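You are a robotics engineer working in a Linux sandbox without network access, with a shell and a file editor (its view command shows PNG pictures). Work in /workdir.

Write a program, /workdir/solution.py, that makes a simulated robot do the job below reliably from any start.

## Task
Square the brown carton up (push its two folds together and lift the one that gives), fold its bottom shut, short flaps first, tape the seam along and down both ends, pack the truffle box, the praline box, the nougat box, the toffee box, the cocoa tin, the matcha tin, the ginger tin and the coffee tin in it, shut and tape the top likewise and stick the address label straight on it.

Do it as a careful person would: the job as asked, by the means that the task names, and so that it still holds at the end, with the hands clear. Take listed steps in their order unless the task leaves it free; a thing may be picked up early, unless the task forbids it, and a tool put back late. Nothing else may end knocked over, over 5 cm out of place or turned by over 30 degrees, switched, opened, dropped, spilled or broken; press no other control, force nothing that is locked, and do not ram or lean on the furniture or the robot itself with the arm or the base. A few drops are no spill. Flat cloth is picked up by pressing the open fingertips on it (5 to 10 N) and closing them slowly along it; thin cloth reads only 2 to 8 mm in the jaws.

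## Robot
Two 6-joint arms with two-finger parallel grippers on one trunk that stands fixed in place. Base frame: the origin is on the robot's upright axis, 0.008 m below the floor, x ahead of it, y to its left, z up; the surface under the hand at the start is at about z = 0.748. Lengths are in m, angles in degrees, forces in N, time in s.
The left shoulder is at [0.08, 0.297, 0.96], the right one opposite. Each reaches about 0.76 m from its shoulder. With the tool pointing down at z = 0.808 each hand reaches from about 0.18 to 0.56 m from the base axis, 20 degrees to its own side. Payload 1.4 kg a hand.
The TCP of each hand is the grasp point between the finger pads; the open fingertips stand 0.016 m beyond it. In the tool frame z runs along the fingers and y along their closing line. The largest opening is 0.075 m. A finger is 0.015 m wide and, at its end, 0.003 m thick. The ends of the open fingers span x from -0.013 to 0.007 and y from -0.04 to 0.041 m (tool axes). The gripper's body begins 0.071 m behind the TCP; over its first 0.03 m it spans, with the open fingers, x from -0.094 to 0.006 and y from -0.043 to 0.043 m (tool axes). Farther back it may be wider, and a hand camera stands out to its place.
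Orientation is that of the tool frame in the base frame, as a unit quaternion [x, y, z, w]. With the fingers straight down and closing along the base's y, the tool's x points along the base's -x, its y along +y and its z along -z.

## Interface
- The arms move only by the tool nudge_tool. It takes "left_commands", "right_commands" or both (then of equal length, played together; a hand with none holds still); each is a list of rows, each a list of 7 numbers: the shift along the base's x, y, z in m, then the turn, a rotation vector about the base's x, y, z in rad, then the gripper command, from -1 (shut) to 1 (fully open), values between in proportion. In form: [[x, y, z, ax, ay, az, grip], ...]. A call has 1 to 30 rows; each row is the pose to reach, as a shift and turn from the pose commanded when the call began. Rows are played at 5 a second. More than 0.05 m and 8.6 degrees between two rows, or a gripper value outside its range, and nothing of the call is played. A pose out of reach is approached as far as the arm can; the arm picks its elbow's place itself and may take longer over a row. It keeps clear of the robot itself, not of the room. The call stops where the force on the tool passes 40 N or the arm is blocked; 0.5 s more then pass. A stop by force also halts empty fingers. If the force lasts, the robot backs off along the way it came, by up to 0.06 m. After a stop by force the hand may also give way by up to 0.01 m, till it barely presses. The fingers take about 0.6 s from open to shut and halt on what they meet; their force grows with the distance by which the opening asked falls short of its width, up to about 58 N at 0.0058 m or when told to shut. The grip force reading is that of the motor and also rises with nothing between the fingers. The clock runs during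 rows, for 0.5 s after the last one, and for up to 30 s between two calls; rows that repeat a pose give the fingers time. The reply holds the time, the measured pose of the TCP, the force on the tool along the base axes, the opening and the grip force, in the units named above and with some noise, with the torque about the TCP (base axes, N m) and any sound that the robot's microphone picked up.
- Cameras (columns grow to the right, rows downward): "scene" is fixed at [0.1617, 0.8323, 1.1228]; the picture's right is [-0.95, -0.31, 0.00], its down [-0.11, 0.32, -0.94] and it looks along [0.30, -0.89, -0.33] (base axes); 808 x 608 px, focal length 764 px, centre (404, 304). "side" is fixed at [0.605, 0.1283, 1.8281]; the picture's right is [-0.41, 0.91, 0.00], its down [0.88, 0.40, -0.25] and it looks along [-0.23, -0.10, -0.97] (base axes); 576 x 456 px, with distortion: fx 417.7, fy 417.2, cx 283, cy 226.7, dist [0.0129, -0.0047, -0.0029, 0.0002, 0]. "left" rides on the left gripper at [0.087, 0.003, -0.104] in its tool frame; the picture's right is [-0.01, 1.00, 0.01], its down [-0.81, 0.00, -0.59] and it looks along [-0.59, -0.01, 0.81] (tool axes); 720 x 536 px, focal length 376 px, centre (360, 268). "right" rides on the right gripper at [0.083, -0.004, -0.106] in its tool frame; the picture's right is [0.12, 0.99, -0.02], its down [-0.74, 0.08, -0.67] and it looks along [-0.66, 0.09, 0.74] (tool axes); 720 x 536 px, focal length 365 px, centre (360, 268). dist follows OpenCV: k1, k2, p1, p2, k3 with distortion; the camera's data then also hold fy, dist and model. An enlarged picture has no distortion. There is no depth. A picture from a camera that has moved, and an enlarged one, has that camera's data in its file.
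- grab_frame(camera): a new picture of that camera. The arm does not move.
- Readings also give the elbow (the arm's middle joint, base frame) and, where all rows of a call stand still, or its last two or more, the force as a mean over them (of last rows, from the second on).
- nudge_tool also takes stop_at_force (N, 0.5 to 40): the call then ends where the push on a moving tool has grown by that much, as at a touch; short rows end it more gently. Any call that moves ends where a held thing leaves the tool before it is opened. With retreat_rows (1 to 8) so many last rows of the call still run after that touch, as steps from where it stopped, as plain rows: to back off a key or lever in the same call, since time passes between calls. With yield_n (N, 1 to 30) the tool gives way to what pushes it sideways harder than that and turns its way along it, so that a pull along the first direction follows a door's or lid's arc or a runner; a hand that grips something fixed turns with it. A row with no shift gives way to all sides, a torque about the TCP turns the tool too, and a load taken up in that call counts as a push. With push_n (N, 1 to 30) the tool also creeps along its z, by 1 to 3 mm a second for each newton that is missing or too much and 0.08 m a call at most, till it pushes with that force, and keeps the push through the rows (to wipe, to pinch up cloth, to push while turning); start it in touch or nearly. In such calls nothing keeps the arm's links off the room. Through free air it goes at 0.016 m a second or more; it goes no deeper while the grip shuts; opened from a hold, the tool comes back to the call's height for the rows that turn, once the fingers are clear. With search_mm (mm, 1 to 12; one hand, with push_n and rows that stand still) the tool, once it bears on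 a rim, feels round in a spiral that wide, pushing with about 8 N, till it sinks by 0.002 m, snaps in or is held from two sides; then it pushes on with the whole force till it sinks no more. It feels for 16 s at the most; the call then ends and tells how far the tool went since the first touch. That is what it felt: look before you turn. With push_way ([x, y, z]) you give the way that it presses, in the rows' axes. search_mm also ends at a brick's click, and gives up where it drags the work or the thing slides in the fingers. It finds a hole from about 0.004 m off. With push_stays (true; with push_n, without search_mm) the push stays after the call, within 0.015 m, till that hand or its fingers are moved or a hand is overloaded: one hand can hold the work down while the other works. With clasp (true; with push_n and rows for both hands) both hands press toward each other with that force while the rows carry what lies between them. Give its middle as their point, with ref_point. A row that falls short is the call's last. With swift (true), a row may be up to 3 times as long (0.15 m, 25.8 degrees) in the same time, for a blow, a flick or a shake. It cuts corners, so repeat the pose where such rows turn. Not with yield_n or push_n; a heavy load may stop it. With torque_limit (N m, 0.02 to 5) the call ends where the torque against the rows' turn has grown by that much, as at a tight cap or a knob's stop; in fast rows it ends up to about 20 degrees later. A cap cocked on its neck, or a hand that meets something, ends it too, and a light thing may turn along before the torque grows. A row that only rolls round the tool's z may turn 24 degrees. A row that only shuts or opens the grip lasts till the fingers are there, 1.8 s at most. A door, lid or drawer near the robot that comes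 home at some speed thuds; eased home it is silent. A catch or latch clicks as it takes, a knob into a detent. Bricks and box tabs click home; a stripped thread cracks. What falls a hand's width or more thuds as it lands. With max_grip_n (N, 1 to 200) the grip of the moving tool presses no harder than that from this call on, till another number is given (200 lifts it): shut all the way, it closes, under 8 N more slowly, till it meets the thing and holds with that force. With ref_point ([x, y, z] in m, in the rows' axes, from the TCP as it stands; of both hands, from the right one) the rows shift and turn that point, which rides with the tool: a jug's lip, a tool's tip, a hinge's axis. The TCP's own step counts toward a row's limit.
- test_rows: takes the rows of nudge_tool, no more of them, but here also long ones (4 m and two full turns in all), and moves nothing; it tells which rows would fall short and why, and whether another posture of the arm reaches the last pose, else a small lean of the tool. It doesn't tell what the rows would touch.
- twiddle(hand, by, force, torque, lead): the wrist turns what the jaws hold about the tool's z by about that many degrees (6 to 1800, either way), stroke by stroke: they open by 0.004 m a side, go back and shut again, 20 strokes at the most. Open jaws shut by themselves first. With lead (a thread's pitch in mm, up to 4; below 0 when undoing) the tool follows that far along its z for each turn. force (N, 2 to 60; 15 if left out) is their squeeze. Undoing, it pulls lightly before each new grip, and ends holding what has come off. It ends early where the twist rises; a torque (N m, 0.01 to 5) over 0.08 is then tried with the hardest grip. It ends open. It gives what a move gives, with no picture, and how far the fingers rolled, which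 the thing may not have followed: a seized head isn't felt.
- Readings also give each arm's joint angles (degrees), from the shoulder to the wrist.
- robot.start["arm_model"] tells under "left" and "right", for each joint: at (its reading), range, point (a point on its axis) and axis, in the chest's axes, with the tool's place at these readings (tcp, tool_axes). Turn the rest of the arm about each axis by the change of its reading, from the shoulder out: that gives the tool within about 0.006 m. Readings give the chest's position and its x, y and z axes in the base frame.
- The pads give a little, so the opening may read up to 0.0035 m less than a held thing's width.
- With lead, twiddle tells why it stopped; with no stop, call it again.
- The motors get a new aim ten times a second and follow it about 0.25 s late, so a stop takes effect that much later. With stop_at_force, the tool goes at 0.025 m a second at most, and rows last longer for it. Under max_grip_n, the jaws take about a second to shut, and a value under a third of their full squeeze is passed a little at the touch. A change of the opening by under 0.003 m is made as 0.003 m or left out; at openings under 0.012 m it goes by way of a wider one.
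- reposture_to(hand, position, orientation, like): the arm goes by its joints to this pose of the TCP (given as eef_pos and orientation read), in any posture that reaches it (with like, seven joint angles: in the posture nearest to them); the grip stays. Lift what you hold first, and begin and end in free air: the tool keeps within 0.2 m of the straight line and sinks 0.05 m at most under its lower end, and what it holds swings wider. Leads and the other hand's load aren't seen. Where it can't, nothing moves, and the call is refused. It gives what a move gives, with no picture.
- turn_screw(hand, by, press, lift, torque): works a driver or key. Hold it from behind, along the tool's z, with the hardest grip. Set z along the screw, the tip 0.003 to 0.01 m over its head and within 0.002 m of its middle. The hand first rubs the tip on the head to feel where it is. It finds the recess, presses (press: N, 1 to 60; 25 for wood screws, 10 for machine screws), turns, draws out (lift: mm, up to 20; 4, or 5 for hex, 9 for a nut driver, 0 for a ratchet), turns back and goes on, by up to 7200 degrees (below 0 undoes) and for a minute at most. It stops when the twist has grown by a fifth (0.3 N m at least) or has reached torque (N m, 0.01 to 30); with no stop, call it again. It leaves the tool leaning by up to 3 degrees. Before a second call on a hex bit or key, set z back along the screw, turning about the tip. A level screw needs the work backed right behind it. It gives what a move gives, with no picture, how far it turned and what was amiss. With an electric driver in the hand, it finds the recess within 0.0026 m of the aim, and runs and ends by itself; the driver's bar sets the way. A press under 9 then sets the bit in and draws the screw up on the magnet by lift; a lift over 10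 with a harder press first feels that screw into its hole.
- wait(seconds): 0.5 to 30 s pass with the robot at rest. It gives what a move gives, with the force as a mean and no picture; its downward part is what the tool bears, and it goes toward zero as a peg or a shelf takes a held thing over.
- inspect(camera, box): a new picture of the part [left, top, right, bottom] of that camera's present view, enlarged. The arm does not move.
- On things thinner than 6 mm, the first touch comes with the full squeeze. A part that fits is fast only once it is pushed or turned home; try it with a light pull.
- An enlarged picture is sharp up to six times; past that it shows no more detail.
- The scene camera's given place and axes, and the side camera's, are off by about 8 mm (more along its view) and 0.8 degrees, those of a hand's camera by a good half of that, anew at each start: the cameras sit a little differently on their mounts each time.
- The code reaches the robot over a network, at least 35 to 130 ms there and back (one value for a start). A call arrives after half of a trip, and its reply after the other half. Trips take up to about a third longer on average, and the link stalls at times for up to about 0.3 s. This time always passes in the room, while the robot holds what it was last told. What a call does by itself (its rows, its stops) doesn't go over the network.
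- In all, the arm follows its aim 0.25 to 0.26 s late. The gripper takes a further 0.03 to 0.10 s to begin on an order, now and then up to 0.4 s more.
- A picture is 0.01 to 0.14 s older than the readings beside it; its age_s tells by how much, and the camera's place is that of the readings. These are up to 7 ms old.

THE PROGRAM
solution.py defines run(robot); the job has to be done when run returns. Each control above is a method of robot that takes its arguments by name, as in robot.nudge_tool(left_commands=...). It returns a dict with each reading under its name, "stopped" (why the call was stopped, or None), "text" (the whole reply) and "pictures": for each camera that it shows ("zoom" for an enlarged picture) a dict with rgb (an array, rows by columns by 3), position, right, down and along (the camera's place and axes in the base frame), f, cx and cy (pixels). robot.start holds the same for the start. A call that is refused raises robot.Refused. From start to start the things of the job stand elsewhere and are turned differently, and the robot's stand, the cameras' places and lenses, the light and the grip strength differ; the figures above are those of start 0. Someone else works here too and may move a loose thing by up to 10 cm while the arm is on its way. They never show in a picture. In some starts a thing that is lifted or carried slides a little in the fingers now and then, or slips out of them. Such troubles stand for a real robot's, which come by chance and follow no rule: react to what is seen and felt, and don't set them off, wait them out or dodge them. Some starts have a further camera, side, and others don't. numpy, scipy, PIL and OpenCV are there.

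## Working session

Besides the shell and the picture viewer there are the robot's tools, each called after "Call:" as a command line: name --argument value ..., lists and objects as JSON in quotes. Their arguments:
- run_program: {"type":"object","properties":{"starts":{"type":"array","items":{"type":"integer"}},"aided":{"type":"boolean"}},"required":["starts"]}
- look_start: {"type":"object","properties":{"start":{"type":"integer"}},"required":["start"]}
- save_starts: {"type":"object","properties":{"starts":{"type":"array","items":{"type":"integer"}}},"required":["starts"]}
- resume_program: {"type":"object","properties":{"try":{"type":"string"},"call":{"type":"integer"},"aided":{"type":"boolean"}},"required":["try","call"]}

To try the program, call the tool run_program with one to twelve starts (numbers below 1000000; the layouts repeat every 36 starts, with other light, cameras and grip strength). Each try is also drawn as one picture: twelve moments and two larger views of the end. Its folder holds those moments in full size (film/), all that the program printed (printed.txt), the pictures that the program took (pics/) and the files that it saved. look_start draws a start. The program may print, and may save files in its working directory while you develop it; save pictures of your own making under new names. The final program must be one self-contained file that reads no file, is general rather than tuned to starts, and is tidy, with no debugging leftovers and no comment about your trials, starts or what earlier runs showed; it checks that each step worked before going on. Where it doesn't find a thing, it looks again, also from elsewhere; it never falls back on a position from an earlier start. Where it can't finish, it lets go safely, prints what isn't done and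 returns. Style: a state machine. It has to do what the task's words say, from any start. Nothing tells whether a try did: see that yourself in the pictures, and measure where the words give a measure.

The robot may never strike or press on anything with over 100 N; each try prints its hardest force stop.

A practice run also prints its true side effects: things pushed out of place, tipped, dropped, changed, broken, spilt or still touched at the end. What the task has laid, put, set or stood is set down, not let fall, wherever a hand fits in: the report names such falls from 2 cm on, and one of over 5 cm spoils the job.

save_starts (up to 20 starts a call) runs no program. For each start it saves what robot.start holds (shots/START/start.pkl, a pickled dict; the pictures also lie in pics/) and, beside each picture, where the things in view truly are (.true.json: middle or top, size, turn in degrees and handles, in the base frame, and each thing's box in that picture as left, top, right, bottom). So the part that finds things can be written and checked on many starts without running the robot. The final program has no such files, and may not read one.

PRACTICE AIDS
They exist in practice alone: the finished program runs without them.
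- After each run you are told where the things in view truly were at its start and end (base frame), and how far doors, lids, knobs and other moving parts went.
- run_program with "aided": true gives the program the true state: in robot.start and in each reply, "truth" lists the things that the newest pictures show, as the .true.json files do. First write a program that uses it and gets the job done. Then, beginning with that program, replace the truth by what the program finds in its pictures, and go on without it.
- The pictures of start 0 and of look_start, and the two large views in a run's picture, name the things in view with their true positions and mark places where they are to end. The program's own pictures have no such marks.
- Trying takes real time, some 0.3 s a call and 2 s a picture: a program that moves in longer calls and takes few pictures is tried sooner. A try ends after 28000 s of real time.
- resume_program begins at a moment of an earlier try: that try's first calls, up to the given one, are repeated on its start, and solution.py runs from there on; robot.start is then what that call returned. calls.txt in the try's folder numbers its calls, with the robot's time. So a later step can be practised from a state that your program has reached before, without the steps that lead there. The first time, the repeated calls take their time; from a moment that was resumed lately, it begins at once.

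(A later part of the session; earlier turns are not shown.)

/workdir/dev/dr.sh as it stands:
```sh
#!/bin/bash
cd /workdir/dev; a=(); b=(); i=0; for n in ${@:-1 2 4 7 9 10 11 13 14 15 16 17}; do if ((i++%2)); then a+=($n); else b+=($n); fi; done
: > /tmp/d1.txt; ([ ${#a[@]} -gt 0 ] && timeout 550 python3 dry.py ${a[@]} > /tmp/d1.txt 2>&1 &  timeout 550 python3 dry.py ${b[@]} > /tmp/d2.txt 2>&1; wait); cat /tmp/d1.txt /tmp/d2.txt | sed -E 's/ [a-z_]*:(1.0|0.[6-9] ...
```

```bash
cd /workdir && sed -n 1,196p src/7_cell.py
```

```text
# ---------------------------------------------------------------- knowing where things are

TABLE_ABOUT = .745


def check(condition, trouble):
    if not condition:
        raise Trouble(trouble)


def spread(Q, first, count):
    """So many postures that differ most from each other, in a short order."""
    chosen = [first]
    for _ in range(count):
        chosen.append(Q[np.min([np.linalg.norm((Q - q) * (1, 1, 1, 1, 1.3, .6), axis=1) for q in chosen], 0).argmax()])
    order = [chosen.pop(0)]
    while chosen:
        order.append(chosen.pop(int(np.argmin([np.abs(q - order[-1]).max() for q in chosen]))))
    return order[1:]


def raised(arm, yaw, lean=0, out=.27, z=1.):
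    """A pose well above the table, at a bearing from the arm's base."""
    return Pose(vec(*arm.chain.base[:2], z) + heading(yaw) * out, rot(Z, yaw) @ rot(Y, -lean) @ DOWN)


class Cell(Rig):
    """The robot, with what it has seen of the things around it."""

    def __init__(self, robot):
        super().__init__(robot, robot.start['arm_model'])
        self.goods, self.gun, self.feeder, self.card = all_goods(), Gun('tape gun'), Feeder('label feeder'), Card('card')
        self.table, self.carton, self.likely, self.unknown = None, None, [], []
        self.views, self.scene_error, self.doubts = [], Pose(), 0
        self.mounts = {arm: View(robot.start['pictures'][arm.name], [], arm).mount for arm in self.arms}

    def loose(self):
        """The things that stand on the table and may be put elsewhere."""
        things = [good for good in self.goods if not good.packed] + [self.gun]
        return [thing for thing in things if thing.pose and thing not in (self.left.held, self.right.held)]

    def waiting(self):
        """The goods on the table, but for those that are parked on the right."""
        return [thing for thing in self.loose() if thing is not self.gun and thing.pose.p[1] > self.right.chain.base[1] - .05]

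    def fixed(self):
        return [block for thing in (self.table, self.feeder, self.card) if thing.pose for block in thing.blocks()] + [self.table.wall()]

    def blocks(self, *without):
        things = [thing for thing in self.loose() + [self.carton] if thing not in without]
        return self.fixed() + self.unknown + [block for thing in things for block in thing.blocks()]

    def look(self, arm=None):
        """A new picture from a hand's camera, or from the scene camera."""
        camera = arm.name if arm else 'scene'
        view = View(self.call('grab_frame', camera=camera)['pictures'][camera], self.arms, arm)
        if not arm:
            view.pose = view.given @ self.scene_error
        return view

    def screens(self):
        """What may hide the small things."""
        return self.carton.solids() + (self.card.solids(self.card.pose) if self.card.pose else [])

    def peer(self, arm=None):
        """A new picture for finding small things."""
        view = self.look(arm)
        view.hide_behind(self.screens())
        return view

    def viewpoints(self, arm, target, distances, blocks, steep=.5):
        """Postures in which the hand's camera sees a point over its fingers."""
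        mount = self.mounts[arm]
        sight = mount.R @ unit(vec(0, -.25, 1))
        R = ATTITUDES[(ATTITUDES @ sight)[:, 2] < -steep]
        P = np.vstack([target - R @ (mount.p + sight * distance) for distance in distances])
        Q, margin = arm.chain.solve_all(P, np.tile(R, (len(distances), 1, 1)))
        Q = Q[margin > 10]
        Q = Q[self.space(arm, blocks, Arm.FULL, bool(self.other(arm).held)).gaps(Q) > .018] if len(Q) else Q
        check(len(Q), f'the {arm.name} hand finds no place to look from')
        return Q

    def aim_camera(self, arm, target, cost):
        """Bring a hand to the posture of least cost from which it sees a point."""
        self.move(arm, arm.chain.pose(min(self.viewpoints(arm, target, (.22, .3), self.blocks()), key=cost)), Arm.FULL)

    def overview(self):
        """Pictures of the whole table."""
        views, low = [], [Block(Pose((.6, 0, TABLE_ABOUT)), (.45, .9, .11))]
        for how in [(yaw, 0, .3, 1.) for yaw in (35, 0, -35)] + [(yaw, 15, .32, 1.08) for yaw in (-30, -5, 25)]:
            self.travel({arm: raised(arm, *how) for arm in self.arms}, low, Arm.FULL)
            views += [self.look(arm) for arm in self.arms]
        return views + [self.look()], low

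    def adjust(self, views, carton, goods=()):
        """Work out the errors of arms and cameras from pictures of the flat carton and of goods, each about where it is thought to be."""
        def cameras(x):
            errors = dict(zip(self.arms, x[4:34].reshape(2, -1)))
            return [v.arm.camera(v.read_q, v.mount, errors[v.arm]) if v.arm else v.given @ twist(x[34:40]) for v in views]

        def solids(x):
            return carton.placed(x[:3], x[3], True).solids() + [
                solid for good, k in zip(goods, x[40:].reshape(-1, 3)) for solid in good.solids(flat((*k[:2], x[2]), k[2]))]

        doubt = np.r_[np.radians([1, .7, .7, 2, 2, 3]), np.repeat([.007, .004, .007], 3)]
        guess = np.r_[carton.foot, carton.pose.yaw, np.zeros(36), np.ravel([(*good.pose.p[:2], good.pose.yaw) for good in goods])]
        fit = Fit(solids, guess, np.r_[.03, .03, .015, 5, doubt, doubt, .006, .006, [.012] * 4, [.01, .01, 10] * len(goods)],
                  views, (45, 30, 18, 10, 6, 4, 3), 16, cameras)
        check(fit.share > (.3 if goods else .5), 'the pictures do not agree')
        for arm, errors in zip(self.arms, fit.x[4:34].reshape(2, -1)):
            arm.calibrate(errors)
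        for view, pose in zip(views, cameras(fit.x)):
            view.pose = pose
        self.scene_error, self.carton = twist(fit.x[34:40]), carton.placed(fit.x[:3], fit.x[3], True)
        self.table = Table(views, fit.x[2])

    def calibrate(self):
        """Find the flat carton and adjust to it from many postures. Returns the pictures, and how far the left arm could swing for them."""
        views, low = self.overview()
        brown, sheet = votes(views, BROWN, TABLE_ABOUT), oblong(-1, 1, -1, 1) * (LONG + SHORT, WALL + 2 * FLAP) / 2
        place, yaw, score = seek([(brown, filled(sheet * .95), 1), (brown, border(sheet * 1.12), -.5)], range(-150, -29, 3))
        check(score > .5, 'the flat carton is not in sight')
        low += [Block(Pose((place[0] + .37, 0, .9)), (.2, .6, .17)), Block(Pose((.5, place[1] * .7, 1)), (.5, .015, .5))]
        tours = [spread(self.viewpoints(arm, place + vec(0, arm.side * .06, TABLE_ABOUT), (.26, .31, .36), low, .55), arm.q, 8)
                 for arm in self.arms]
        for postures in zip(*tours):
            self.travel({arm: arm.chain.pose(q) for arm, q in zip(self.arms, postures)}, low[:2])
            views += [self.look(arm) for arm in self.arms]
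        self.adjust(views, Carton(corner=2).placed(place + Z * TABLE_ABOUT, yaw, True))
        return views, math.degrees(np.ptp(tours[0], 0)[0])

    def in_sight(self, views, height):
        """The cells of the table over which two pictures show this height."""
        points = CELLS + Z * (self.table.z + height)
        return (self.table.inside(CELLS) > -.03) & (sum(view.shows(points, view.project(points)) for view in views) > min(len(views) - 1, 1))

    def find(self, thing, views, allowed=True):
        """Seek a thing on the table. A good is sought where nothing else stands."""
        allowed = allowed & (self.table.inside(CELLS) > -.03)
        if isinstance(thing, Good):
            allowed &= self.in_sight(views, .02)
            for block in [block for other in self.loose() if other.name != thing.name for block in other.blocks()]:
                allowed &= block.distance(CELLS + Z * (self.table.z + .02)) > .012
        return thing.find(views, self.table.z, allowed)

    def find_all(self, views):
        """Seek the card and all the small things. Returns those that are missing."""
        views = [copy(view) for view in views]
        self.find(self.card, [view for view in views if not view.glares], self.table.inside(CELLS) > .3)
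        for view in views:
            view.hide_behind(self.screens())
        return [thing for thing in (self.feeder, self.gun, *self.goods) if not self.find(thing, views)]

    def tour(self, arm, target, distances=(.32, .4), count=4):
        """Pictures of a point from several sides."""
        for q in spread(self.viewpoints(arm, target, distances, self.blocks()), arm.q, count):
            self.move(arm, arm.chain.pose(q), Arm.FULL)
            yield self.peer(arm)

    def review_goods(self):
        """Look the goods over, and follow those that have got elsewhere."""
        goods, self.unknown = self.waiting(), []
        views = [*self.tour(self.left, np.mean([good.pose.p for good in goods], 0)), self.peer()] if goods else []
        for good in goods:
            trial, near = copy(good), np.linalg.norm((CELLS - good.pose.p)[..., :2], axis=2) < .14
            if (trial.refine(views, good.pose) or self.find(trial, views, near)) and norm(trial.pose.p - good.pose.p) > .01:
                good.pose, good.lying = trial.pose, trial.lying

    def search(self, thing, arm, around):
        """Look for a thing from several sides, around a point and then on toward the carton."""
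        views = []
        for target in np.linspace(around, self.carton.foot, 3, endpoint=False):
            for view in self.tour(arm, target):
                views += [view] if views else [view, self.peer()]
                if len(views) > 2 and self.find(thing, views):
                    return
            thing.upset = True
        raise Trouble(f'the {thing.name} is not to be found')

    def relocate(self, thing, arm, guess):
        """Measure a thing from a hand, and search for it if it is not near a guess. Tells whether it was."""
        thing.pose = guess
        there = thing.refine([self.peer(arm)], guess)
        if not there:
            self.search(thing, arm, guess.p)
        return there

    def confirm(self, thing, arm):
        """Measure a thing from the hand that is about to take it. Returns how it lies against where it was thought to."""
        thought = thing.pose
        check(self.relocate(thing, arm, thought), f'the {thing.name} was not where it had been')
        check(norm(thing.pose.p - thought.p) < .015 and angle(thing.pose.R, thought.R) < 12, f'the {thing.name} has shifted')
        return thing.pose @ thought.inv()
```

```bash
cd /workdir && sed -n 1,60p src/4_things.py; grep -n "def halo" -A10 src/5_carton.py; grep -n "likely" src/*.py; grep -n "def travel" -A50 src/2_rig.py; cat /tmp/bg/*.txt
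```

```text
# ---------------------------------------------------------------- the things on the table

class Table:
    """The table top, with its frame at the near left corner, and the wall behind it."""
    WIDTH, DEPTH = 1.275, .715

    def __init__(self, views, height):
        dark, w = votes(views, DARK, height), self.WIDTH
        edges = [np.vstack([line((-d, 0), (-d, -w)), line((0, d), (.25, d)), line((0, -w - d), (.25, -w - d))]) for d in (.01, -.01)]
        place, yaw, self.score = seek([(dark, edges[0], 1), (dark, edges[1], -1)], range(-45, 46))
        self.z, self.pose = height, flat(place + Z * height, yaw)

    def inside(self, points):
        """How far points lie within the edges."""
        x, y, _ = np.moveaxis(self.pose.inv() @ points, -1, 0)
        return np.minimum(x, np.minimum(-y, y + self.WIDTH))

    def missed_by(self, eye, rays):
        """Which rays go past its edges."""
        return self.inside(eye + rays * (self.z - eye[2]) / np.minimum(rays[..., 2:], -.01)) < 0

    def blocks(self, sunk=0):
        return [Block(self.pose @ Pose((.4, -self.WIDTH / 2, -.1 - sunk)), (.41, self.WIDTH / 2 + .01, .1))]

    def wall(self):
        return Block(self.pose @ Pose((self.DEPTH + .2, -self.WIDTH / 2, 0)), (.2, self.WIDTH, 1.5))


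class Thing:
    """Something that stands upright, with its frame at its foot."""
    SURE, BORNE_OUT, TURN = .65, .33, 4

    def __init__(self, name):
        self.name, self.pose, self.upset = name, None, False

    def find(self, views, height, allowed):
        """Seek it all over the allowed part of the table."""
        place, yaw, score = seek(self.probes(lambda colour, z: votes(views, colour, height + z)), self.YAWS, allowed)
        return score > self.SURE and self.refine(views, flat(place + Z * height, yaw))

    def refine(self, views, guess):
        """Measure it near a guess. Tells how well the pictures bear it out: 0 if it is not there."""
        fit = Fit(lambda x: self.solids(flat(x[:3], x[3])), [*guess.p, guess.yaw], (.01, .01, .0015, self.TURN), views, step=6)
        there = fit.share > self.BORNE_OUT and fit.count > 12
        if there:
            self.pose = flat(fit.x[:3], fit.x[3])
        return fit.share * there

    def balls(self, pose):
        return np.column_stack([pose @ self.BALLS[:, :3], self.BALLS[:, 3]])


class Good(Thing):
    """A box or tin to be packed. If it has fallen on its side, its lid faces along x."""
    HEIGHT, WEIGHT, WIDTHS, BALANCE, BALLS = .0365, .4, (.03, .068), vec(0, 0, .018), np.array([(0, 0, .018, .028)])
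    OUTLINE, ON_SIDE, TURN, SURE = oblong(-.023, .023, -.023, .023), Pose((-HEIGHT / 2, 0, .0232), rot(Y, 90)), 15, .5

    def __init__(self, name, colour, lying=False):
75:    def halo(self):
76-        """The room that it may take if it has been pushed a little."""
77-        base = flat(self.foot, self.pose.yaw)
78-        return Block(base, np.abs(base.inv() @ self.points()).max(0) + (.025, .025, 0))
79-
80-    def solids(self):
81-        solids = []
82-        for side, fold in self.folds.items():
83-            hinge, half = self.hinge(side)
84-            height, sheet = WALL - 2 * BOARD * (side in ENDS), oblong(0, BOARD, SLOT - half, half - SLOT)
85-            far = hinge @ Pose((0, 0, -height), rot(X, 180) @ rot(Y, -90 * self.closed))
src/7_cell.py:35:        self.table, self.carton, self.likely, self.unknown = None, None, [], []
src/7_cell.py:241:        """Look at the carton from both sides and measure it, beginning at the thought state and at other likely ones.
src/8_moving.py:398:        self.carton, self.likely = goal, [self.carton]
src/8_moving.py:435:        self.carton, self.likely = goal.facing(target.pose.yaw), [self.carton]
src/90_work.py:149:        self.carton, self.likely = opened, [carton, opened.changed(None, 35).placed(opened.foot, carton.pose.yaw, True)]
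src/90_work.py:180:        self.carton, self.likely = stages[-1], [self.carton]
src/90_work.py:224:        self.carton, self.likely = carton.changed(**{side: 65 if side in ENDS else 45}), [carton]
src/90_work.py:229:                self.carton, self.likely = carton.changed(**{side: 33}), [carton, self.carton]
src/90_work.py:303:        self.carton, self.likely = carton.changed(**SHUT), [carton]
src/90_work.py:425:        self.carton, self.likely, least = goal, [start], norm(self.span) - .016
src/91_job.py:26:        carton, self.likely = self.see_carton(*self.likely), []
234:    def travel(self, goals, blocks, opening=None, margin=.02, shunned=()):
235-        """Bring the hands to poses by a free way: together where that is clear, else one after the other."""
236-        ends, openings = {}, opening if isinstance(opening, dict) else dict.fromkeys(goals, opening)
237-        for arm, pose in goals.items():
238-            ends[arm], reach = arm.solve(pose)
239-            if reach < 0:
240-                raise Trouble(f'the {arm.name} hand does not reach {np.round(pose.p, 3)}')
241-        rows = None
242-        if len(goals) == 2:
243-            spaces = {arm: self.space(arm, blocks, openings.get(arm), False) for arm in goals}
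244-            ways = {arm: spaces[arm].route(arm.q, q, margin, shunned) for arm, q in ends.items()}
245-            if all(ways.values()):
246-                rows = {arm: joint_rows(spaces[arm], way) for arm, way in ways.items()}
247-                n = max(map(len, rows.values()))
248-                rows = {arm: np.array(r + r[-1:] * (n - len(r))) for arm, r in rows.items()}
249-                gaps = gap_between(*(arm.balls(r) for arm, r in rows.items()))
250-                if gaps.min() < min(.03, gaps[0] - .002, gaps[-1] - .002):
251-                    rows = None
252-        if rows:
253-            return self.follow(rows, openings)
254-        waiting = list(goals)
255-        while waiting:
256-            for arm in waiting:
257-                space = self.space(arm, blocks, openings.get(arm))
258-                apart = gap_between(arm.balls(ends[arm]), space.other)[0] > (0 if waiting[1:] else -.035)
259-                way = space.route(arm.q, ends[arm], margin, shunned) if apart else None
260-                if way:
261-                    break
262-            else:
263-                raise Trouble(f'no free way for the {arm.name} hand')
264-            self.follow({arm: joint_rows(space, way)}, openings)
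265-            waiting.remove(arm)
266-
267-    def follow(self, rows, openings):
268-        for arm in rows:
269-            arm.relax()
270-        pause = 2 * any(openings.get(arm) is not None and openings[arm] < arm.width - .015 for arm in rows)
271-        stopped = self.play({arm: [Aim(arm.chain.pose(q), opening=openings.get(arm)) for q in [r[0]] * pause + list(r)] for arm, r in rows.items()})
272-        ends = {arm: arm.chain.pose(r[-1]) for arm, r in rows.items()}
273-        if stopped and (stopped != 'out of reach' or any(norm(arm.pose.p - end.p) > .015 for arm, end in ends.items())):
274-            raise Trouble(f'an arm was stopped on its way: {stopped}')
275-        for arm, end in ends.items():
276-            arm.aim = Aim(end)
277-
278-
279-def joint_rows(space, way):
280-    """Rows along joint way points, slow at the ends, at corners and where there is little room."""
281-    parts = [np.linspace(a, b, int(np.abs(b - a).max() / .03) + 2)[1:] for a, b in zip(way, way[1:])]
282-    Q = np.vstack([way[0], *parts])
283-    poses, pace = [space.chain.pose(q) for q in Q], np.interp(space.gaps(Q), (.01, .03), (.35, 1))
284-    lengths = [max(norm(u.p - v.p) / .04, angle(u.R, v.R) / 8, np.abs(a - b).max() / .15) + 1e-6 for u, v, a, b in zip(poses, poses[1:], Q, Q[1:])]
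100 ok cpu 31 sim 1608 survey:1.0 GUN1(0.52,-0.56,28) prepare:0.9/9s square:0.4 C(0.42,-0.13,-46) stand:0.8 fold:0.7/3s tape:0.7 check_tape:1.0 g gather:1.0 S(0.43,-0.13,-76) turn_over:0.4/6s C(0.42,0.05,-120) set_up:0.3 pack:0.3 C(0.48,-0.13,-44) stand:0.9 fold:0.6 tape:0.7 check_tape:1.0 label:1.0 S(0.43,-0.04,-44) return_gun:0.7 clear_hands:1.0
101 ok cpu 28 sim 1648 survey:1.0 g g g g GUN1(0.38,-0.65,28) prepare:0.9/6s square:0.7 C(0.43,-0.13,-46) stand:0.5 fold:0.7 tape:0.7 check_tape:1.0 gather:1.0 S(0.43,-0.13,-76) turn_over:0.4/6s C(0.42,0.05,-120) set_up:0.3 pack:0.3/3s C(0.48,-0.13,-44) stand:0.9 fold:0.6 tape:0.7 check_tape:1.0 label:1.0 return_gun:1.0 clear_hands:1.0
102 ok cpu 30 sim 1701 survey:1.0 g g g g g g GUN1(0.51,-0.60,-108) prepare:0.9/9s square:1.0 S(0.46,-0.01,-82) C(0.41,-0.02,-82) C(0.43,-0.13,-46) stand:0.5 fold:0.7 tape:0.7 check_tape:1.0 g g gather:1.0 S(0.43,-0.13,-76) turn_over:0.4/5s C(0.36,0.04,-116) set_up:0.9 pack:0.3 C(0.48,-0.13,-44) stand:0.9 fold:0.6 tape:0.7 check_tape:1.0 label:1.0 return_gun:0.9 clear_hands:1.0
103 ok cpu 59 sim 1708 survey:1.0 g g GUN1(0.38,-0.59,20) prepare:0.9/6s square:0.7 C(0.43,-0.13,-46) stand:0.8 fold:0.7 tape:0.7 check_tape:1.0 g g g g gather:0.2 S(0.43,-0.13,-76) turn_over:0.4/5s C(0.40,0.04,-96) set_up:0.9 pack:0.2/3s C(0.48,-0.13,-44) stand:0.9 fold:0.6 tape:0.7 check_tape:1.0 S(0.46,-0.10,-29) S(0.46,-0.04,-14) label:0.4/34s return_gun:0.9 clear_hands:1.0
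104 ok cpu 38 sim 1787 survey:1.0 g g g g g GUN1(0.51,-0.54,36) prepare:0.8/11s square:0.3 S(0.40,0.17,-67) C(0.35,0.15,-67) C(0.42,-0.13,-46) stand:0.4 fold:0.7 tape:0.7 check_tape:1.0 g g gather:1.0 S(0.43,-0.13,-76) turn_over:0.4/7s C(0.42,0.05,-120) set_up:0.3 pack:0.3 C(0.48,-0.13,-44) stand:0.9 fold:0.6 tape:0.7 check_tape:1.0 S(0.40,-0.10,-44) label:0.7/5s S(0.37,-0.10,-44) return_gun:0.7 clear_hands:1.0
105 ok cpu 35 sim 1637 survey:1.0 g g g GUN1(0.48,-0.54,36) prepare:0.9/9s square:0.4 S(0.46,0.05,-77) C(0.41,0.04,-77) C(0.43,-0.13,-46) stand:0.3 fold:0.7 tape:0.7 check_tape:1.0 gather:1.0 S(0.43,-0.13,-76) turn_over:0.4/6s C(0.42,0.05,-120) set_up:0.3 g pack:0.3/3s C(0.48,-0.13,-44) stand:0.9 fold:0.6 tape:0.7 check_tape:1.0 S(0.40,0.08,-74) label:0.4/5s return_gun:0.9 clear_hands:1.0
106 ok cpu 48 sim 1686 survey:1.0 g g GUN1(0.56,-0.51,36) prepare:0.7/26s square:0.3 C(0.47,-0.11,-43) stand:0.4 fold:0.6 tape:0.7 check_tape:1.0 g D g g gather:0.1 S(0.46,-0.13,-76) turn_over:0.4/4s C(0.45,0.06,-120) set_up:0.7 pack:0.3 C(0.48,-0.13,-44) stand:0.9 fold:0.6 tape:0.7 check_tape:1.0 label:1.0 S(0.49,-0.07,-44) S(0.49,-0.04,-44) return_gun:0.2/4s clear_hands:1.0
107 ok cpu 48 sim 1763 survey:1.0 g g g g g GUN1(0.41,-0.62,28) prepare:0.9/9s square:0.9 S(0.52,0.05,-92) C(0.47,0.05,-92) C(0.43,-0.13,-46) stand:0.5 fold:0.7 tape:0.7 check_tape:1.0 g g g gather:0.9 S(0.43,-0.13,-76) turn_over:0.4/6s C(0.42,0.05,-120) set_up:0.3 pack:0.3 C(0.48,-0.13,-44) stand:0.9 fold:0.6 tape:0.7 check_tape:1.0 S(0.40,-0.04,-29) label:0.7/19s return_gun:0.9 clear_hands:1.0
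5 ok cpu 33 sim 1657 survey:1.0 g g g GUN1(0.56,-0.51,36) prepare:0.9/10s square:0.9 S(0.46,0.02,-80) C(0.41,0.01,-80) C(0.43,-0.13,-46) stand:0.5 fold:0.7/3s tape:0.7 check_tape:1.0 g g gather:1.0 S(0.43,-0.13,-76) turn_over:0.4/5s C(0.42,0.05,-120) set_up:0.3 pack:0.3 C(0.48,-0.13,-44) stand:0.9 fold:0.6 tape:0.7 check_tape:1.0 S(0.40,-0.10,-59) label:0.7 return_gun:0.7 clear_hands:1.0
6 ok cpu 27 sim 1623 survey:1.0 g g GUN1(0.47,-0.62,28) prepare:0.7/6s square:1.0 C(0.43,-0.13,-46) stand:0.7 fold:0.7 tape:0.7 check_tape:1.0 g g gather:1.0 S(0.43,-0.13,-76) turn_over:0.4/6s C(0.42,0.05,-120) set_up:0.3 pack:0.3/3s C(0.48,-0.13,-44) stand:0.9 fold:0.6 tape:0.7 check_tape:1.0 label:1.0 return_gun:0.9 clear_hands:1.0
7 ok cpu 32 sim 1677 survey:1.0 g g g g GUN1(0.34,-0.71,20) prepare:0.9/9s square:1.0 S(0.46,-0.04,-94) C(0.41,-0.04,-94) C(0.43,-0.13,-46) stand:0.5 fold:0.7 tape:0.7 check_tape:1.0 g gather:1.0 S(0.43,-0.13,-76) turn_over:0.4/6s C(0.42,0.05,-120) set_up:0.3 pack:0.3 C(0.48,-0.13,-44) stand:0.9 fold:0.6 tape:0.7 check_tape:1.0 label:1.0 return_gun:0.9 clear_hands:1.0
8 ok cpu 33 sim 1677 survey:1.0 g g g GUN1(0.49,-0.61,28) prepare:0.9/8s square:1.0 S(0.46,-0.01,-88) C(0.41,-0.01,-88) C(0.43,-0.13,-46) stand:0.5 fold:0.7 tape:0.7 check_tape:1.0 gather:1.0 S(0.43,-0.13,-76) turn_over:0.4/6s C(0.42,0.05,-120) set_up:0.3 pack:0.3 C(0.48,-0.13,-44) stand:0.9 fold:0.6 tape:0.7 check_tape:1.0 S(0.46,-0.10,-44) label:0.7/4s return_gun:0.9 clear_hands:1.0
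9 ok cpu 33 sim 1671 survey:1.0 g g g TOW(65,0) D GUN1(0.32,-0.70,20) prepare:0.9/11s square:1.0 C(0.42,-0.13,-46) stand:0.7 fold:0.7 tape:0.7 check_tape:1.0 gather:1.0 S(0.43,-0.13,-76) turn_over:0.4/6s C(0.40,0.02,-120) set_up:0.5 g pack:0.3 C(0.48,-0.13,-44) stand:0.9 fold:0.6 tape:0.7 check_tape:1.0 S(0.40,-0.04,-74) label:0.4 return_gun:0.9 clear_hands:1.0
10 ok cpu 41 sim 1898 survey:1.0 g g g g GUN1(0.44,-0.65,20) PARKgin(635,-14)(335,-630) prepare:0.7/16s S(0.46,0.05,-85) square:0.6 S(0.49,0.02,-85) C(0.44,0.02,-85) C(0.42,-0.13,-46) stand:0.5 fold:0.7 tape:0.7 check_tape:1.0 g gather:1.0 S(0.43,-0.13,-76) turn_over:0.4/6s C(0.42,0.05,-120) set_up:0.3 g g g g g g g g pack:0.3/7s C(0.48,-0.13,-44) stand:0.9 fold:0.6 tape:0.7 check_tape:1.0 label:1.0 S(0.49,-0.10,-44) return_gun:0.7 clear_hands:1.0
11 ok cpu 31 sim 1660 survey:1.0 g g g g g GUN1(0.48,-0.46,44) prepare:0.4/13s square:0.4 C(0.45,-0.14,-46) stand:0.8 fold:0.7 tape:0.7 check_tape:1.0 g gather:0.2 S(0.43,-0.13,-76) turn_over:0.4/5s C(0.43,0.05,-120) set_up:0.3 pack:0.3 C(0.48,-0.13,-44) stand:0.9 fold:0.6 tape:0.7 check_tape:1.0 label:1.0 return_gun:0.9 clear_hands:1.0
12 ok cpu 31 sim 1640 survey:1.0 g g GUN1(0.47,-0.62,20) prepare:0.9/9s square:1.0 S(0.46,-0.01,-83) C(0.41,-0.02,-83) C(0.43,-0.13,-46) stand:0.5/3s fold:0.7 tape:0.7 check_tape:1.0 gather:1.0 S(0.43,-0.13,-76) turn_over:0.4/6s C(0.42,0.05,-120) set_up:0.3 pack:0.3 C(0.48,-0.13,-44) stand:0.9 fold:0.6 tape:0.7 check_tape:1.0 label:1.0 S(0.46,-0.10,-44) return_gun:0.7 clear_hands:1.0
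13 ok cpu 41 sim 1661 survey:1.0 g g g GUN1(0.43,-0.65,20) prepare:0.5/23s square:0.7 C(0.48,-0.13,-43) stand:0.8 fold:0.6 tape:0.7 check_tape:1.0 g g D g g gather:0.0 S(0.43,-0.13,-76) turn_over:0.4/4s C(0.46,0.05,-120) set_up:0.7 pack:0.3 C(0.48,-0.13,-44) stand:0.9 fold:0.6 tape:0.7 check_tape:1.0 label:1.0 return_gun:1.0 clear_hands:1.0
14 ok cpu 33 sim 1727 survey:1.0 g g g g g GUN1(0.50,-0.59,-108) g prepare:0.9/11s square:1.0 S(0.46,-0.04,-95) C(0.41,-0.04,-95) C(0.43,-0.13,-46) stand:0.5 fold:0.7 tape:0.7 check_tape:1.0 g g gather:1.0 S(0.43,-0.13,-76) turn_over:0.4/6s C(0.36,0.04,-116) set_up:0.9 pack:0.3 C(0.48,-0.13,-44) stand:0.9 fold:0.6 tape:0.7 check_tape:1.0 S(0.46,-0.10,-59) label:0.7 return_gun:0.9 clear_hands:1.0
```

```bash
cd /workdir && pkill -f dry.py; pkill -f dr.sh; grep -n "def route" -B2 -A48 src/1_core.py; sed -n 288,345p src/90_work.py; grep -n "def lay_gun" -A28 src/8_moving.py; sed -n 238,262p src/7_cell.py; grep -n "self.confirm(" src/*.py
```

```text
267-        return gap
268-
269:    def route(self, q0, q1, margin=.02, shunned=()):
270-        """Joint way points from q0 to q1, round the shunned blocks if that can be. Near its ends the way may be as tight as they are."""
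271-        ends, spaces = np.array([q0, q1]), [self] + ([Space(self.chain, self.hand, shunned)] if shunned else [])
272-        tights = [np.minimum(space.gaps(ends) - .001, margin) for space in spaces]
273-
274-        def free(a, b):
275-            Q = np.linspace(a, b, int(np.abs(b - a).max() / .025) + 2)
276-            wider = np.maximum(np.abs(Q[:, None] - ends).max(2) - .03, 0) * .03
277-            return all((space.gaps(Q) >= np.minimum((tight + wider).min(1), margin)).all() for space, tight in zip(spaces, tights))
278-
279-        if free(q0, q1):
280-            return [q0, q1]
281-        rng = np.random.default_rng(0)
282-        low = np.maximum(self.chain.limits[:, 0] + .1, ends.min(0) - .8)
283-        high = np.minimum(self.chain.limits[:, 1] - .1, ends.max(0) + .8)
284-        low[2] = max(low[2], .5)
285-        trees = [[(q0, None)], [(q1, None)]]
286-        for i in range(500 if shunned else 2000):
287-            tree, other = trees[i % 2], trees[1 - i % 2]
288-            aim = rng.uniform(low, high)
289-            near = min(tree, key=lambda node: norm(node[0] - aim))
290-            new = near[0] + (aim - near[0]) * min(1, rng.uniform(.15, .7) / norm(aim - near[0]))
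291-            if not free(near[0], new):
292-                continue
293-            tree.append((new, near))
294-            meet = min(other, key=lambda node: norm(node[0] - new))
295-            if free(new, meet[0]):
296-                halves = [[], []]
297-                for half, node in ((halves[i % 2], tree[-1]), (halves[1 - i % 2], meet)):
298-                    while node:
299-                        half.append(node[0])
300-                        node = node[1]
301-                return shortened(halves[0][::-1] + halves[1], free, rng)
302-        return self.route(q0, q1, margin if shunned else margin / 2) if margin > .008 else None
303-
304-
305-def shortened(way, free, rng):
306-    for _ in range(60):
307-        if len(way) < 3:
308-            break
309-        i, j = sorted(rng.choice(len(way) - 1, 2, replace=False))
310-        a, b = (way[k] + (way[k + 1] - way[k]) * rng.uniform() for k in (i, j))
311-        if free(way[i], way[j + 1]):
312-            way = way[:i + 1] + way[j + 1:]
313-        elif free(a, b):
314-            way = way[:i + 1] + [a, b] + way[j + 1:]
315-    return way
            if norm(arm.lag()) < .003:
                return
            arm.urge(arm.lag())
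            self.play({arm: [arm.aim] * 2})
        check(norm(arm.lag()) < .008, 'the roller does not get round the edge')

    def shut_flaps(self, step):
        """The left hand comes down astride the gap between the long flaps and holds them shut."""
        carton, arm = self.carton, self.left
        gap = carton.pose.R[:, 1] * FLAP / 2 * (sin(carton.folds['front']) - sin(carton.folds['back']))
        aims = [aim + gap * share for aim, share in zip(step.aims, (1, 1, .5, 0, 0, 0))]
        self.approach(Step(1, arm, aims, step.hand), opening=Arm.FULL)
        self.confirm_carton()
        self.go({arm: aims[1:]}, speed=.04, hold=2)
        check(arm.lag()[2] > -.012, 'the long flaps do not shut')
        self.carton, self.likely = carton.changed(**SHUT), [carton]
        shut = self.confirm_carton(within=.02)
        check(min(shut.folds[side] for side in SIDES) > 75, 'a long flap is not held down')
        self.carton = shut.changed(**SHUT)

    def check_gun(self, within):
        """See that the gun lies in the jaws as it did before it was lifted. A nose that has sagged a little is allowed for."""
        arm = self.right
        check(arm.width > Gun.WIDTHS[0], 'the tape gun slipped from the jaws')
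        slip = arm.grip.R @ (self.see_roller() - self.roller)
        if -.016 < slip[2] < -.005:
            arm.grip = Pose(arm.grip.p, rot(Y, math.degrees(slip[2] / (Gun.ROLLER - arm.grip.p)[0])) @ arm.grip.R)
            slip[2] = 0
        reach = min(arm.reach(rolling(arm.grip, *point).within(self.carton.pose).pose) for point in TAPING)
        check(norm(slip) < within and reach > 0, 'the tape gun slid in the jaws')

    def roll_tape(self, within):
        """With the gun in the right hand: hold the long flaps shut and tape up one end, along the seam and down the other."""
        carton, (left, right), wide, high = self.carton, self.arms, AT_WALL + .005, ON_TOP + .004
        course, (hold, steady) = taping_plan().best(right, carton.pose, self.fixed()), self.holding(carton, right.grip)
        check(min(course.merit, hold.merit, steady.merit) > 0, 'the hands cannot tape the carton where it stands')
        self.move(right, course.aims[0].pose)
        self.check_gun(within)
        right.busy, self.heard = True, []
        self.shut_flaps(hold)
        self.float_roller(10, (wide, -TAB))
        for z in (-TAB, -.042, -.025, -.008):
            self.press_roller(AT_WALL, z, 10, -X * 5.5)
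        check('rip' in self.heard, 'the tape does not run')
        self.float_roller(6, (wide, -.008), (wide, .01), (.122, high), (.104, high))
        for point in ((.104, ON_TOP, 6), TAPING[3]):
            self.press_roller(*point, -Z * 6)
        self.back_off({left: Z * .03})
        self.dab(steady.aims[0].within(self.carton.pose @ carton.pose.inv()), 18)
        for point in (*TAPING[4:6], (-.08, ON_TOP, -42), TAPING[6]):
            self.press_roller(*point, -Z * 6)
        self.go({left: left.aim.exerting(-Z * 9)})
        self.float_roller(-55, (-.1, high), (-.122, high), (-wide, .012))
        self.float_roller(-55, (-wide, -.01))
        self.go({left: left.aim.exerting(-Z * 18)})
        for z in (-.01, -.026, -.042, -TAB):
            self.press_roller(-AT_WALL, z, -55, X * 6)
        self.cut_tape()
312:    def lay_gun(self, pose):
313-        arm = self.right
314-        self.put_down(Step(1, arm, [Aim(pose @ arm.grip + Z * z) for z in (.045, 0)], arm.hand()), .045)
315-
316-    # the carton
317-
318-    def carrying(self, carton, goal, least=0.):
319-        """The best pinch of a flap by which the carton gets to a goal, and the carton on that way."""
320-        leads = (20, 20, 20, 20, 16, 10, 0) if carton.lying else (0,) * 5
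321-        shares = np.linspace(0, 1, len(leads))
322-        stages = [between(carton, goal, share, .008 * carton.lying * (0 < share < 1)) for share in shares]
323-        blocks, frames = self.surroundings(), [stage.pose for stage in stages[:1] + stages]
324-        room = min(min(gap_to(stage.points(), 0, blocks[1:] + ROBOT) for stage in stages[1:]) / .015, 1)
325-        if room <= least:
326-            return Step(), stages
327-        step = finest(pinch_plan(side, round(carton.corner), leads).best(arm, frames, blocks, None, least)
328-                      for arm in self.arms for side in (('back',) if carton.lying else SIDES + ENDS * carton.closed)
329-                      if abs(carton.folds[side]) < 25)
330-        step.merit = min(step.merit, room)
331-        return step, stages
332-
333-    def goal_toward(self, carton, target):
334-        """Where to stand the carton next: at the target if one carry gets it there, else as near as can be."""
335-        choices = [(1 - abs(wrap(yaw - carton.pose.yaw)) / 900, (target.foot, yaw)) for yaw in (target.pose.yaw, target.pose.yaw + 180)]
336-        choices += [(.45 - norm(foot - target.foot) - abs(wrap(yaw - target.pose.yaw, 180)) / 500, (foot, yaw))
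337-                    for foot in self.grid((.28, .58), (-.2, .2), .04) for yaw in carton.pose.yaw + np.arange(-60, 61, 20)]
338-
339-        def merit(choice, least):
340-            goal = carton.placed(*choice)
        return fit

    def see_carton(self, *others):
        """Look at the carton from both sides and measure it, beginning at the thought state and at other likely ones.

        A poorer fit will do where it agrees with the one before, from other pictures.
        """
        carton, arms = self.carton, [arm for arm in self.arms if not arm.held]
        for outward, *enough in ((-5, 1.04, 1.04), (20, 1, .95), (5, .97, .88)):
            target, halos, goals = carton.points().mean(0), [guess.halo() for guess in (carton, *others)], {}
            blocks = self.blocks() + halos[:1] + [Block(Pose((.5, np.clip(target[1], -.08, .08), 1)), (.5, .03, .5))]
            for arm in arms:
                Q, usual = self.viewpoints(arm, target, (.36, .42), blocks), arm.solve(raised(arm, arm.side * outward, 20, .3, 1.1))[0]
                goals[arm] = arm.chain.pose(Q[np.linalg.norm((Q - usual) * (2, 1, 1, 1, 1, .5), axis=1).argmin()])
            self.travel(goals, self.blocks(), Arm.FULL, shunned=halos)
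            *_, scene = views = [self.look(arm) for arm in arms] + [self.look()]
            scene.doubt = scene.doubt * (1 + len(arms))
            before, (quality, carton, cameras) = carton, self.best_carton(views, list(dict.fromkeys((self.carton, carton, *others))))
            if quality > enough[bool(np.abs(carton.points() - before.points()).max() < .01)]:
                self.carton, self.views, self.scene_error = carton, views, scene.given.inv() @ cameras[scene]
                scene.pose = cameras[scene]
                return carton
        raise Trouble('the carton is not to be made out')

    def confirm_carton(self, hand=None, within=.016):
src/8_moving.py:73:        slip = self.confirm(thing, arm)
src/8_moving.py:146:        arm, slip = step.arm, self.confirm(good, step.arm) @ top - top
src/8_moving.py:250:        slip = self.confirm(gun, arm)
src/90_work.py:502:        slip = self.confirm(self.feeder, arm)
src/91_job.py:251:            self.confirm(self.gun, self.right)
```

```bash
cd /workdir && sed -n 345,375p src/90_work.py; sed -n 490,531p src/90_work.py; sed -n 60,125p src/8_moving.py; sed -n 125,160p src/90_work.py; sed -n 340,439p src/8_moving.py
```

```text
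        self.cut_tape()
        self.back_off({left: Z * .03})
        self.move(left, raised(left, 45))
        self.back_off({right: Z * .08})
        right.busy = False

    def cut_tape(self):
        """Tip the gun onto its blade till the tape has parted, and draw it away."""
        (left, right), self.heard = self.arms, []
        for pitch, force in ((-47, 5), (-41, 6), (-40, 8), (-39, 10), (-38, 11)):
            if 'snap' not in self.heard:
                self.press_roller(-AT_WALL, -TAB, pitch, X * force)
        right.relax()
        self.go({right: rolling(right.grip, -AT_WALL - .03, -TAB, -40).within(self.carton.pose),
                 left: left.aim.exerting(Z * left.aim.force[2])}, speed=.04, hold=1)

    def bare_spots(self):
        """At how many places of its course the tape is seen to be missing. The right hand looks round the far end for that."""
        carton, arm, end = self.carton, self.right, self.carton.hinge('right')[0]
        self.aim_camera(arm, end.p, lambda q: .06 * norm(q - arm.q) - unit(end.inv() @ arm.chain.pose(q) @ self.mounts[arm].p)[0])
        views, bare = [view for view in self.views if view.arm] + [self.look(arm)], 0
        for point, normal, least in [(vec(x, 0, BOARD), Z, .17) for x in np.linspace(-.09, .09, 5)] + [
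                (vec(side * (LONG / 2 + BOARD), 0, z), X * side, least) for side, least in ((1, .09), (-1, .2)) for z in (-.018, -.036)]:
            points, contrasts = carton.pose @ (point + np.outer((-.048, -.043, -.038, -.01, 0, .01, .038, .043, .048), Y)), []
            for view in views:
                pixels = view.project(points)
                if unit(view.pose.p - points[4]) @ carton.pose.R @ normal > .35 and view.shows(points, pixels).all():
                    before, middle, behind = np.log(view.colours(pixels).reshape(3, 3, 3).mean(1) + .035)
                    contrasts.append(min(norm(middle - card) for card in (before, behind, (before + behind) / 2)))
            bare += max(contrasts, default=1) < least
        return bare
            worth = min(take.merit * 1.4, 1) * (1.6 - abs(skew) / 200)
            for place in (flat((0, y, BOARD), yaw) for y, yaw in product((-.04, .04), (180, 0)) if worth > 0):
                lay = label_plan(skew * turn, turn, True).best(right, carton.pose @ place, blocks + carton.blocks(SIDES), None, best[0] / worth)
                if lay.merit > 0:
                    hold = dab_plan(tuple((place @ (X * .035))[:2].round(3))).best(left, carton.pose, blocks, lay.swept)
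                    if worth * min(lay.merit, hold.merit) > best[0]:
                        best = worth * min(lay.merit, hold.merit), take, lay, hold, place, grip
        return best

    def take_label(self, step):
        arm = self.right
        self.aim_camera(arm, self.feeder.pose.p + Z * Feeder.HEIGHT, lambda q: norm(q - arm.solve(step.aims[0].pose)[0]))
        slip = self.confirm(self.feeder, arm)
        near, there, bent, *off = (aim.within(slip) for aim in step.aims)
        self.approach(Step(1, arm, [near, there], step.hand), opening=.036)
        self.go({arm: there}, speed=.04, hold=1)
        check(norm(arm.lag()) < .008, 'the jaws do not get onto the label')
        self.settle(arm, tries=2)
        self.nip(arm, bent)
        self.go({arm: off}, speed=.04, hold=1)

    def stick_label(self, take, lay, hold, place, grip):
        """Take the label from its feeder, lay it on the carton and press it down."""
        left, right = self.arms
        if not right.held:
            self.take_label(take)
            right.held, right.grip = Label('label'), grip
        self.move(right, lay.aims[0].pose + Z * .02)
        self.go({right: lay.aims[0]}, speed=.04, hold=1)
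        self.settle(right)
        self.go({right: lay.aims[1:-3]}, speed=.03, hold=1)
        right.held, right.busy = None, True
        self.dab(hold.aims[0], 6)
        self.jaws(right, .012, hold=3)
        self.go({right: lay.aims[-3:]}, speed=.03)
        self.stand_back(right)
        for along in (.018, 0, -.018, -.038):
            self.back_off({left: Z * .025})
            press = dab_plan(tuple((place @ (X * along))[:2].round(3))).best(left, self.carton.pose, self.surroundings())
            check(press.merit > 0, 'the hand cannot press the label down')
            self.dab(press.aims[0], 6)
        self.back_off({left: Z * .025})
        things = {thing: thing.pose for thing in self.by_distance(self.in_the_way(zone))}
        for thing in things:
            self.blocked[thing] += 1
            if thing is self.gun:
                self.turn_gun(zone)
            elif self.blocked[thing] < 4 and (self.remoteness_aside(thing, zone) < CROWDED or not self.park_good(thing, zone) and needed):
                self.shift_good(thing, zone)
            self.blocked[thing] = 0
        return any(thing.pose is not pose for thing, pose in things.items())

    def grasp(self, thing, step, opening, force):
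        arm = step.arm
        self.approach(step, opening=opening)
        slip = self.confirm(thing, arm)
        above, there = (aim.within(slip) for aim in step.aims)
        self.go({arm: [above, there]}, speed=.07, hold=1)
        self.settle(arm, tolerance=.002, tries=3)
        check(norm(arm.lag()) < .007, f'the hand does not get down to the {thing.name}')
        self.jaws(arm, 0, hold=5, max_grip_n=force)
        check(thing.WIDTHS[0] < arm.width < thing.WIDTHS[1], f'the {thing.name} is not in the jaws')
        arm.held, arm.grip = thing, thing.pose.inv() @ there.pose

    def lift(self, arm):
        self.back_off({arm: Z * .04 - arm.aim.pose.R[:, 2] * .015}, .06)
        check(arm.width > arm.held.WIDTHS[0], f'the {arm.held.name} slipped from the jaws')

    def lower_good(self, step):
        """Bring a good down to just over the table, and up again if it meets something before."""
        arm, (above, end) = step.arm, step.aims
        self.approach(step)
        self.go({arm: end + Z * .007}, speed=.08, hold=1)
        if arm.lag()[2] < -.011:
            self.go({arm: above})
            self.unknown.append(Block(end.pose @ arm.grip.inv(), (.03, .03, .02)))
            raise Trouble(f'something lies where the {arm.held.name} is to go')
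        self.settle(arm, tries=2)

    def lower_gun(self, step):
        """A gun that has sagged in the jaws touches early. They then ease, so that it swings back."""
        arm, (above, end) = step.arm, step.aims
        self.move(arm, above.pose, None, step.swept)
        for aim in (above, end + Z * .025, end + Z * .007):
            self.go({arm: aim}, speed=.08, hold=1)
            if arm.lag()[2] < -.006 and norm(arm.lag()) > .012:
                self.jaws(arm, 0, hold=5, max_grip_n=6)

    def release(self, arm, opening):
        thing, pose = arm.held, arm.pose @ arm.grip.inv()
        thing.pose, arm.held = flat((*pose.p[:2], self.table.z), pose.yaw), None
        self.go({arm: arm.aim.exerting(opening=opening)}, hold=3)

    def put_down(self, step, opening):
        arm = step.arm
        (self.lower_gun if arm.held is self.gun else self.lower_good)(step)
        self.go({arm: step.aims[-1].exerting(-Z * (arm.held.WEIGHT + .8))}, speed=.03, hold=1)
        self.release(arm, opening)
        self.back_off({arm: Z * .07})

    # the goods

    def picking(self, arm, good, tilt, short=0., askew=False, least=0.):
        return picking_plan(good.square, tilt, short, askew).best(arm, good.pose, self.blocks(good), None, least)

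    def take_good(self, good, step):
        askew = good.square and abs(wrap(bearing(step.aims[1].pose.R[:, 1]) - good.pose.yaw, 90)) > 5
        self.grasp(good, step, Arm.FULL if askew else .064, 10)
        """Push the two folds together, lift the right one, and bend the walls over so that they stay up."""
        carton, (left, right) = self.carton, self.arms
        steps, opened = self.squaring(carton)
        check(min(step.merit for step in steps) > 0, 'the hands do not reach the folds')
        self.make_room(zone_of(*steps))
        self.approach(*steps, opening=0)
        self.confirm_carton()
        ways = {step.arm: step.aims for step in steps}
        if carton.collapsed:
            self.go({arm: (way[1] + Z * (self.table.z - (way[1].pose @ way[1].at)[2] - .004)).exerting(-Z * 4)
                     for arm, way in ways.items()}, speed=.03, hold=2)
            ways = {arm: [aim + Z * ((arm.pose @ arm.aim.at)[2] - self.table.z) for aim in way] for arm, way in ways.items()}
        self.go({arm: way[1] for arm, way in ways.items()}, speed=.03, hold=1)
        self.settle(left, right, tolerance=.001)
        along = carton.pose.R[:, 0]
        self.go({arm: way[2].exerting() + along * arm.side * .006 for arm, way in ways.items()}, speed=.03, hold=1)
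        for first, last, share in ((2, 3, .35), (2, 4, harder), (4, 7, 1)):
            self.go({arm: [aim.exerting(aim.force * share) for aim in way[first:last]] for arm, way in ways.items()}, speed=.035, hold=1)
            if abs((left.lag() - right.lag()) @ along) > .025:
                self.go({arm: [aim.exerting() for aim in way[last - 1::-1]] for arm, way in ways.items()}, speed=.05)
                raise Trouble('the folds did not give')
        self.go({arm: way[7:] for arm, way in ways.items()}, speed=.045, hold=15)
        self.go({right: ways[right][:-len(BENDING) - 1:-1]}, speed=.04)
        self.back_off({right: along * .1}, .04)
        self.carton, self.likely = opened, [carton, opened.changed(None, 35).placed(opened.foot, carton.pose.yaw, True)]
        self.back_off({left: -left.aim.pose.R[:, 2] * .03, right: Z * .05})

    def shearing(self, target, sides, shift, turn, least=0.):
        """Both hands' steps that shear the tube past square by two flaps and bring it back to a target, and its stages."""
        carton, steps = self.carton, []
        over, last = (139, 94) if carton.corner < 90 else (75, 87)
        start, end = (np.r_[k.foot, k.pose.yaw, corner] for k, corner in ((carton, carton.corner), (target, last)))
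        middle = np.r_[end[:3] + shift, end[3] + turn, over]
        stages = [carton.changed(None, k[4]).placed(k[:3], k[3]) for k in (start, *np.linspace(start, middle, 5), *np.linspace(middle, end, 4)[1:])]
        merit, model = min(map(self.room_for, stages[3:])) * 2, Carton(corner=round(carton.corner))
        for arm, side in zip(self.arms, sides):
            goal = carton.placed(*choice)
            room = self.room_for(goal)
            return room if room <= least else min(room, self.carrying(carton, goal, least)[0].merit)

        choice = pick_best(choices, merit, .7)
        return choice and carton.placed(*choice)

    def fit_for_standing(self, carton, target, least=0.):
        """How well a lying carton can be stood up, at best right at the target."""
        goals = ((1, target.foot, target.pose.yaw), (.7, carton.foot + carton.pose.R[:, 2] * .03, carton.pose.yaw))
        return max(worth * self.carrying(carton, carton.placed(foot, yaw), least)[0].merit for worth, foot, yaw in goals)

    def sliding(self, start, goal, least=0.):
        frames = [flat(carton.foot, carton.pose.yaw) for carton in (between(start, goal, share) for share in (0, 0, 0, 0, .25, .5, .75, 1))]
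        blocks = self.table.blocks(.011) + self.surroundings()[1:]
        shape = round(start.corner), start.lying, start.closed, *(round(fold / 45) * 45 for fold in start.folds.values())
        if start.collapsed:
            pairs = [[pressing_plan(arm.side, middle) for arm in self.arms] for middle in (0, -.09, .09)]
        else:
            pairs = [[sliding_plan(arm.side, arm.side * across, *shape) for arm in self.arms] for across in ((0,) if start.lying else (1, -1))]
        return max(([plan.best(arm, frames, blocks, None, least) for plan, arm in zip(pair, self.arms)] for pair in pairs),
                   key=lambda steps: min(step.merit for step in steps))

    def sliding_goal(self, start, fitness, scope=1, wish=None):
        """A fit place to which both hands can slide the carton, as near as can be to its start or to a wish."""
        wish = wish or start

        def merit(choice, least):
            goal = start.placed(*choice, start.lying)
            value = self.room_for(goal)
            if value > least:
                value = min(value, fitness(goal, least))
            return min(value, *(step.merit * 1.5 for step in self.sliding(start, goal, least / 1.5))) if value > least else value

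        choice = pick_best([(1 - (norm(foot - wish.foot) * 2 + abs(turn) / 150) / scope, (foot, wish.pose.yaw + turn))
                            for foot in self.grid((.34, .56), (-.16, .2), .03 * scope) for turn in range(-30 * scope, 16, 15)], merit, .6)
        check(choice, 'there is no room to slide the carton to')
        return start.placed(*choice, start.lying)

    def next_rest(self, carton, target, care=1.):
        """Where the carton goes next on its way to a target, and the steps and stages of that move."""
        merit = self.fit_for_standing(carton, target) if carton.lying else 1
        if merit < .4 * care:
            goal = self.sliding_goal(carton, lambda goal, least: self.fit_for_standing(goal, target, least / .75) * .75)
            if merit < .2 or self.fit_for_standing(goal, target) > merit * 1.2:
                return goal, self.sliding(carton, goal), [between(carton, goal, share) for share in (.3, .6, 1)]
        goal = self.goal_toward(carton, target)
        check(goal, 'the hands cannot carry the carton from where it is')
        step, stages = self.carrying(carton, goal)
        return goal, [step], stages[1:]

    def slide(self, goal):
        """Take the carton between both hands and slide it over the table."""
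        steps = self.sliding(self.carton, goal)
        check(min(step.merit for step in steps) > 0, 'the hands cannot slide the carton')
        self.make_room(zone_of(*steps, goal, between(self.carton, goal, .5)))
        self.approach(*steps, opening=0 if goal.lying else .04)
        self.confirm_carton()
        self.carton, self.likely = goal, [self.carton]
        self.go({step.arm: step.aims[1:4] for step in steps}, speed=.04, hold=1)
        self.go({step.arm: step.aims[4:] for step in steps}, speed=.05, spin=15, hold=1)
        if goal.collapsed:
            return self.back_off(dict.fromkeys(self.arms, Z * .035))
        inward = {arm: unit(arm.aim.force * (1, 1, 0)) for arm in self.arms}
        for _ in range(0 if goal.lying else 2):
            give = np.mean([arm.lag() @ inward[arm] for arm in self.arms])
            for arm in self.arms:
                arm.urge((arm.lag() - inward[arm] * give) * (.8, .8, 0))
            self.play({arm: [arm.aim] * 2 for arm in self.arms})
        self.back_off({arm: Z * .01 - inward[arm] * (.025 if goal.lying else .035) for arm in self.arms})

    def pinch(self, *steps):
        self.approach(*steps, opening=.045)
        self.confirm_carton()
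        self.go({step.arm: step.aims[1] for step in steps}, speed=.06, hold=1)
        self.settle(*(step.arm for step in steps), tolerance=.003)
        for arm in (step.arm for step in steps):
            if self.carton.lying:
                self.nip(arm, arm.aim + Z * .045 * norm(arm.aim.pose.R[:2, 1]))
            else:
                self.jaws(arm, 0, hold=4, max_grip_n=200)
            check(arm.width < .008, 'the flap is not in the jaws')

    def unpinch(self, *arms):
        self.go({arm: arm.aim.exerting(opening=.035) for arm in arms}, hold=3)
        self.back_off({arm: Z * .03 - arm.aim.pose.R[:, 2] * .03 for arm in arms}, .06)

    def carry_toward(self, target, care):
        """Take the carton by a flap and stand it at the target, or else bring it nearer to that."""
        goal, steps, stages = self.next_rest(self.carton, target, care)
        if goal.lying:
            return self.slide(goal)
        step, = steps
        self.make_room(zone_of(step, *stages))
        self.pinch(step)
        self.carton, self.likely = goal.facing(target.pose.yaw), [self.carton]
        stopped = self.go({step.arm: step.aims[2:]}, speed=.07, spin=20, hold=2)
        self.settle(step.arm, tolerance=.004, tries=1)
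        self.unpinch(step.arm)
        check(not stopped, f'the carton was not carried all the way: {stopped}')
```

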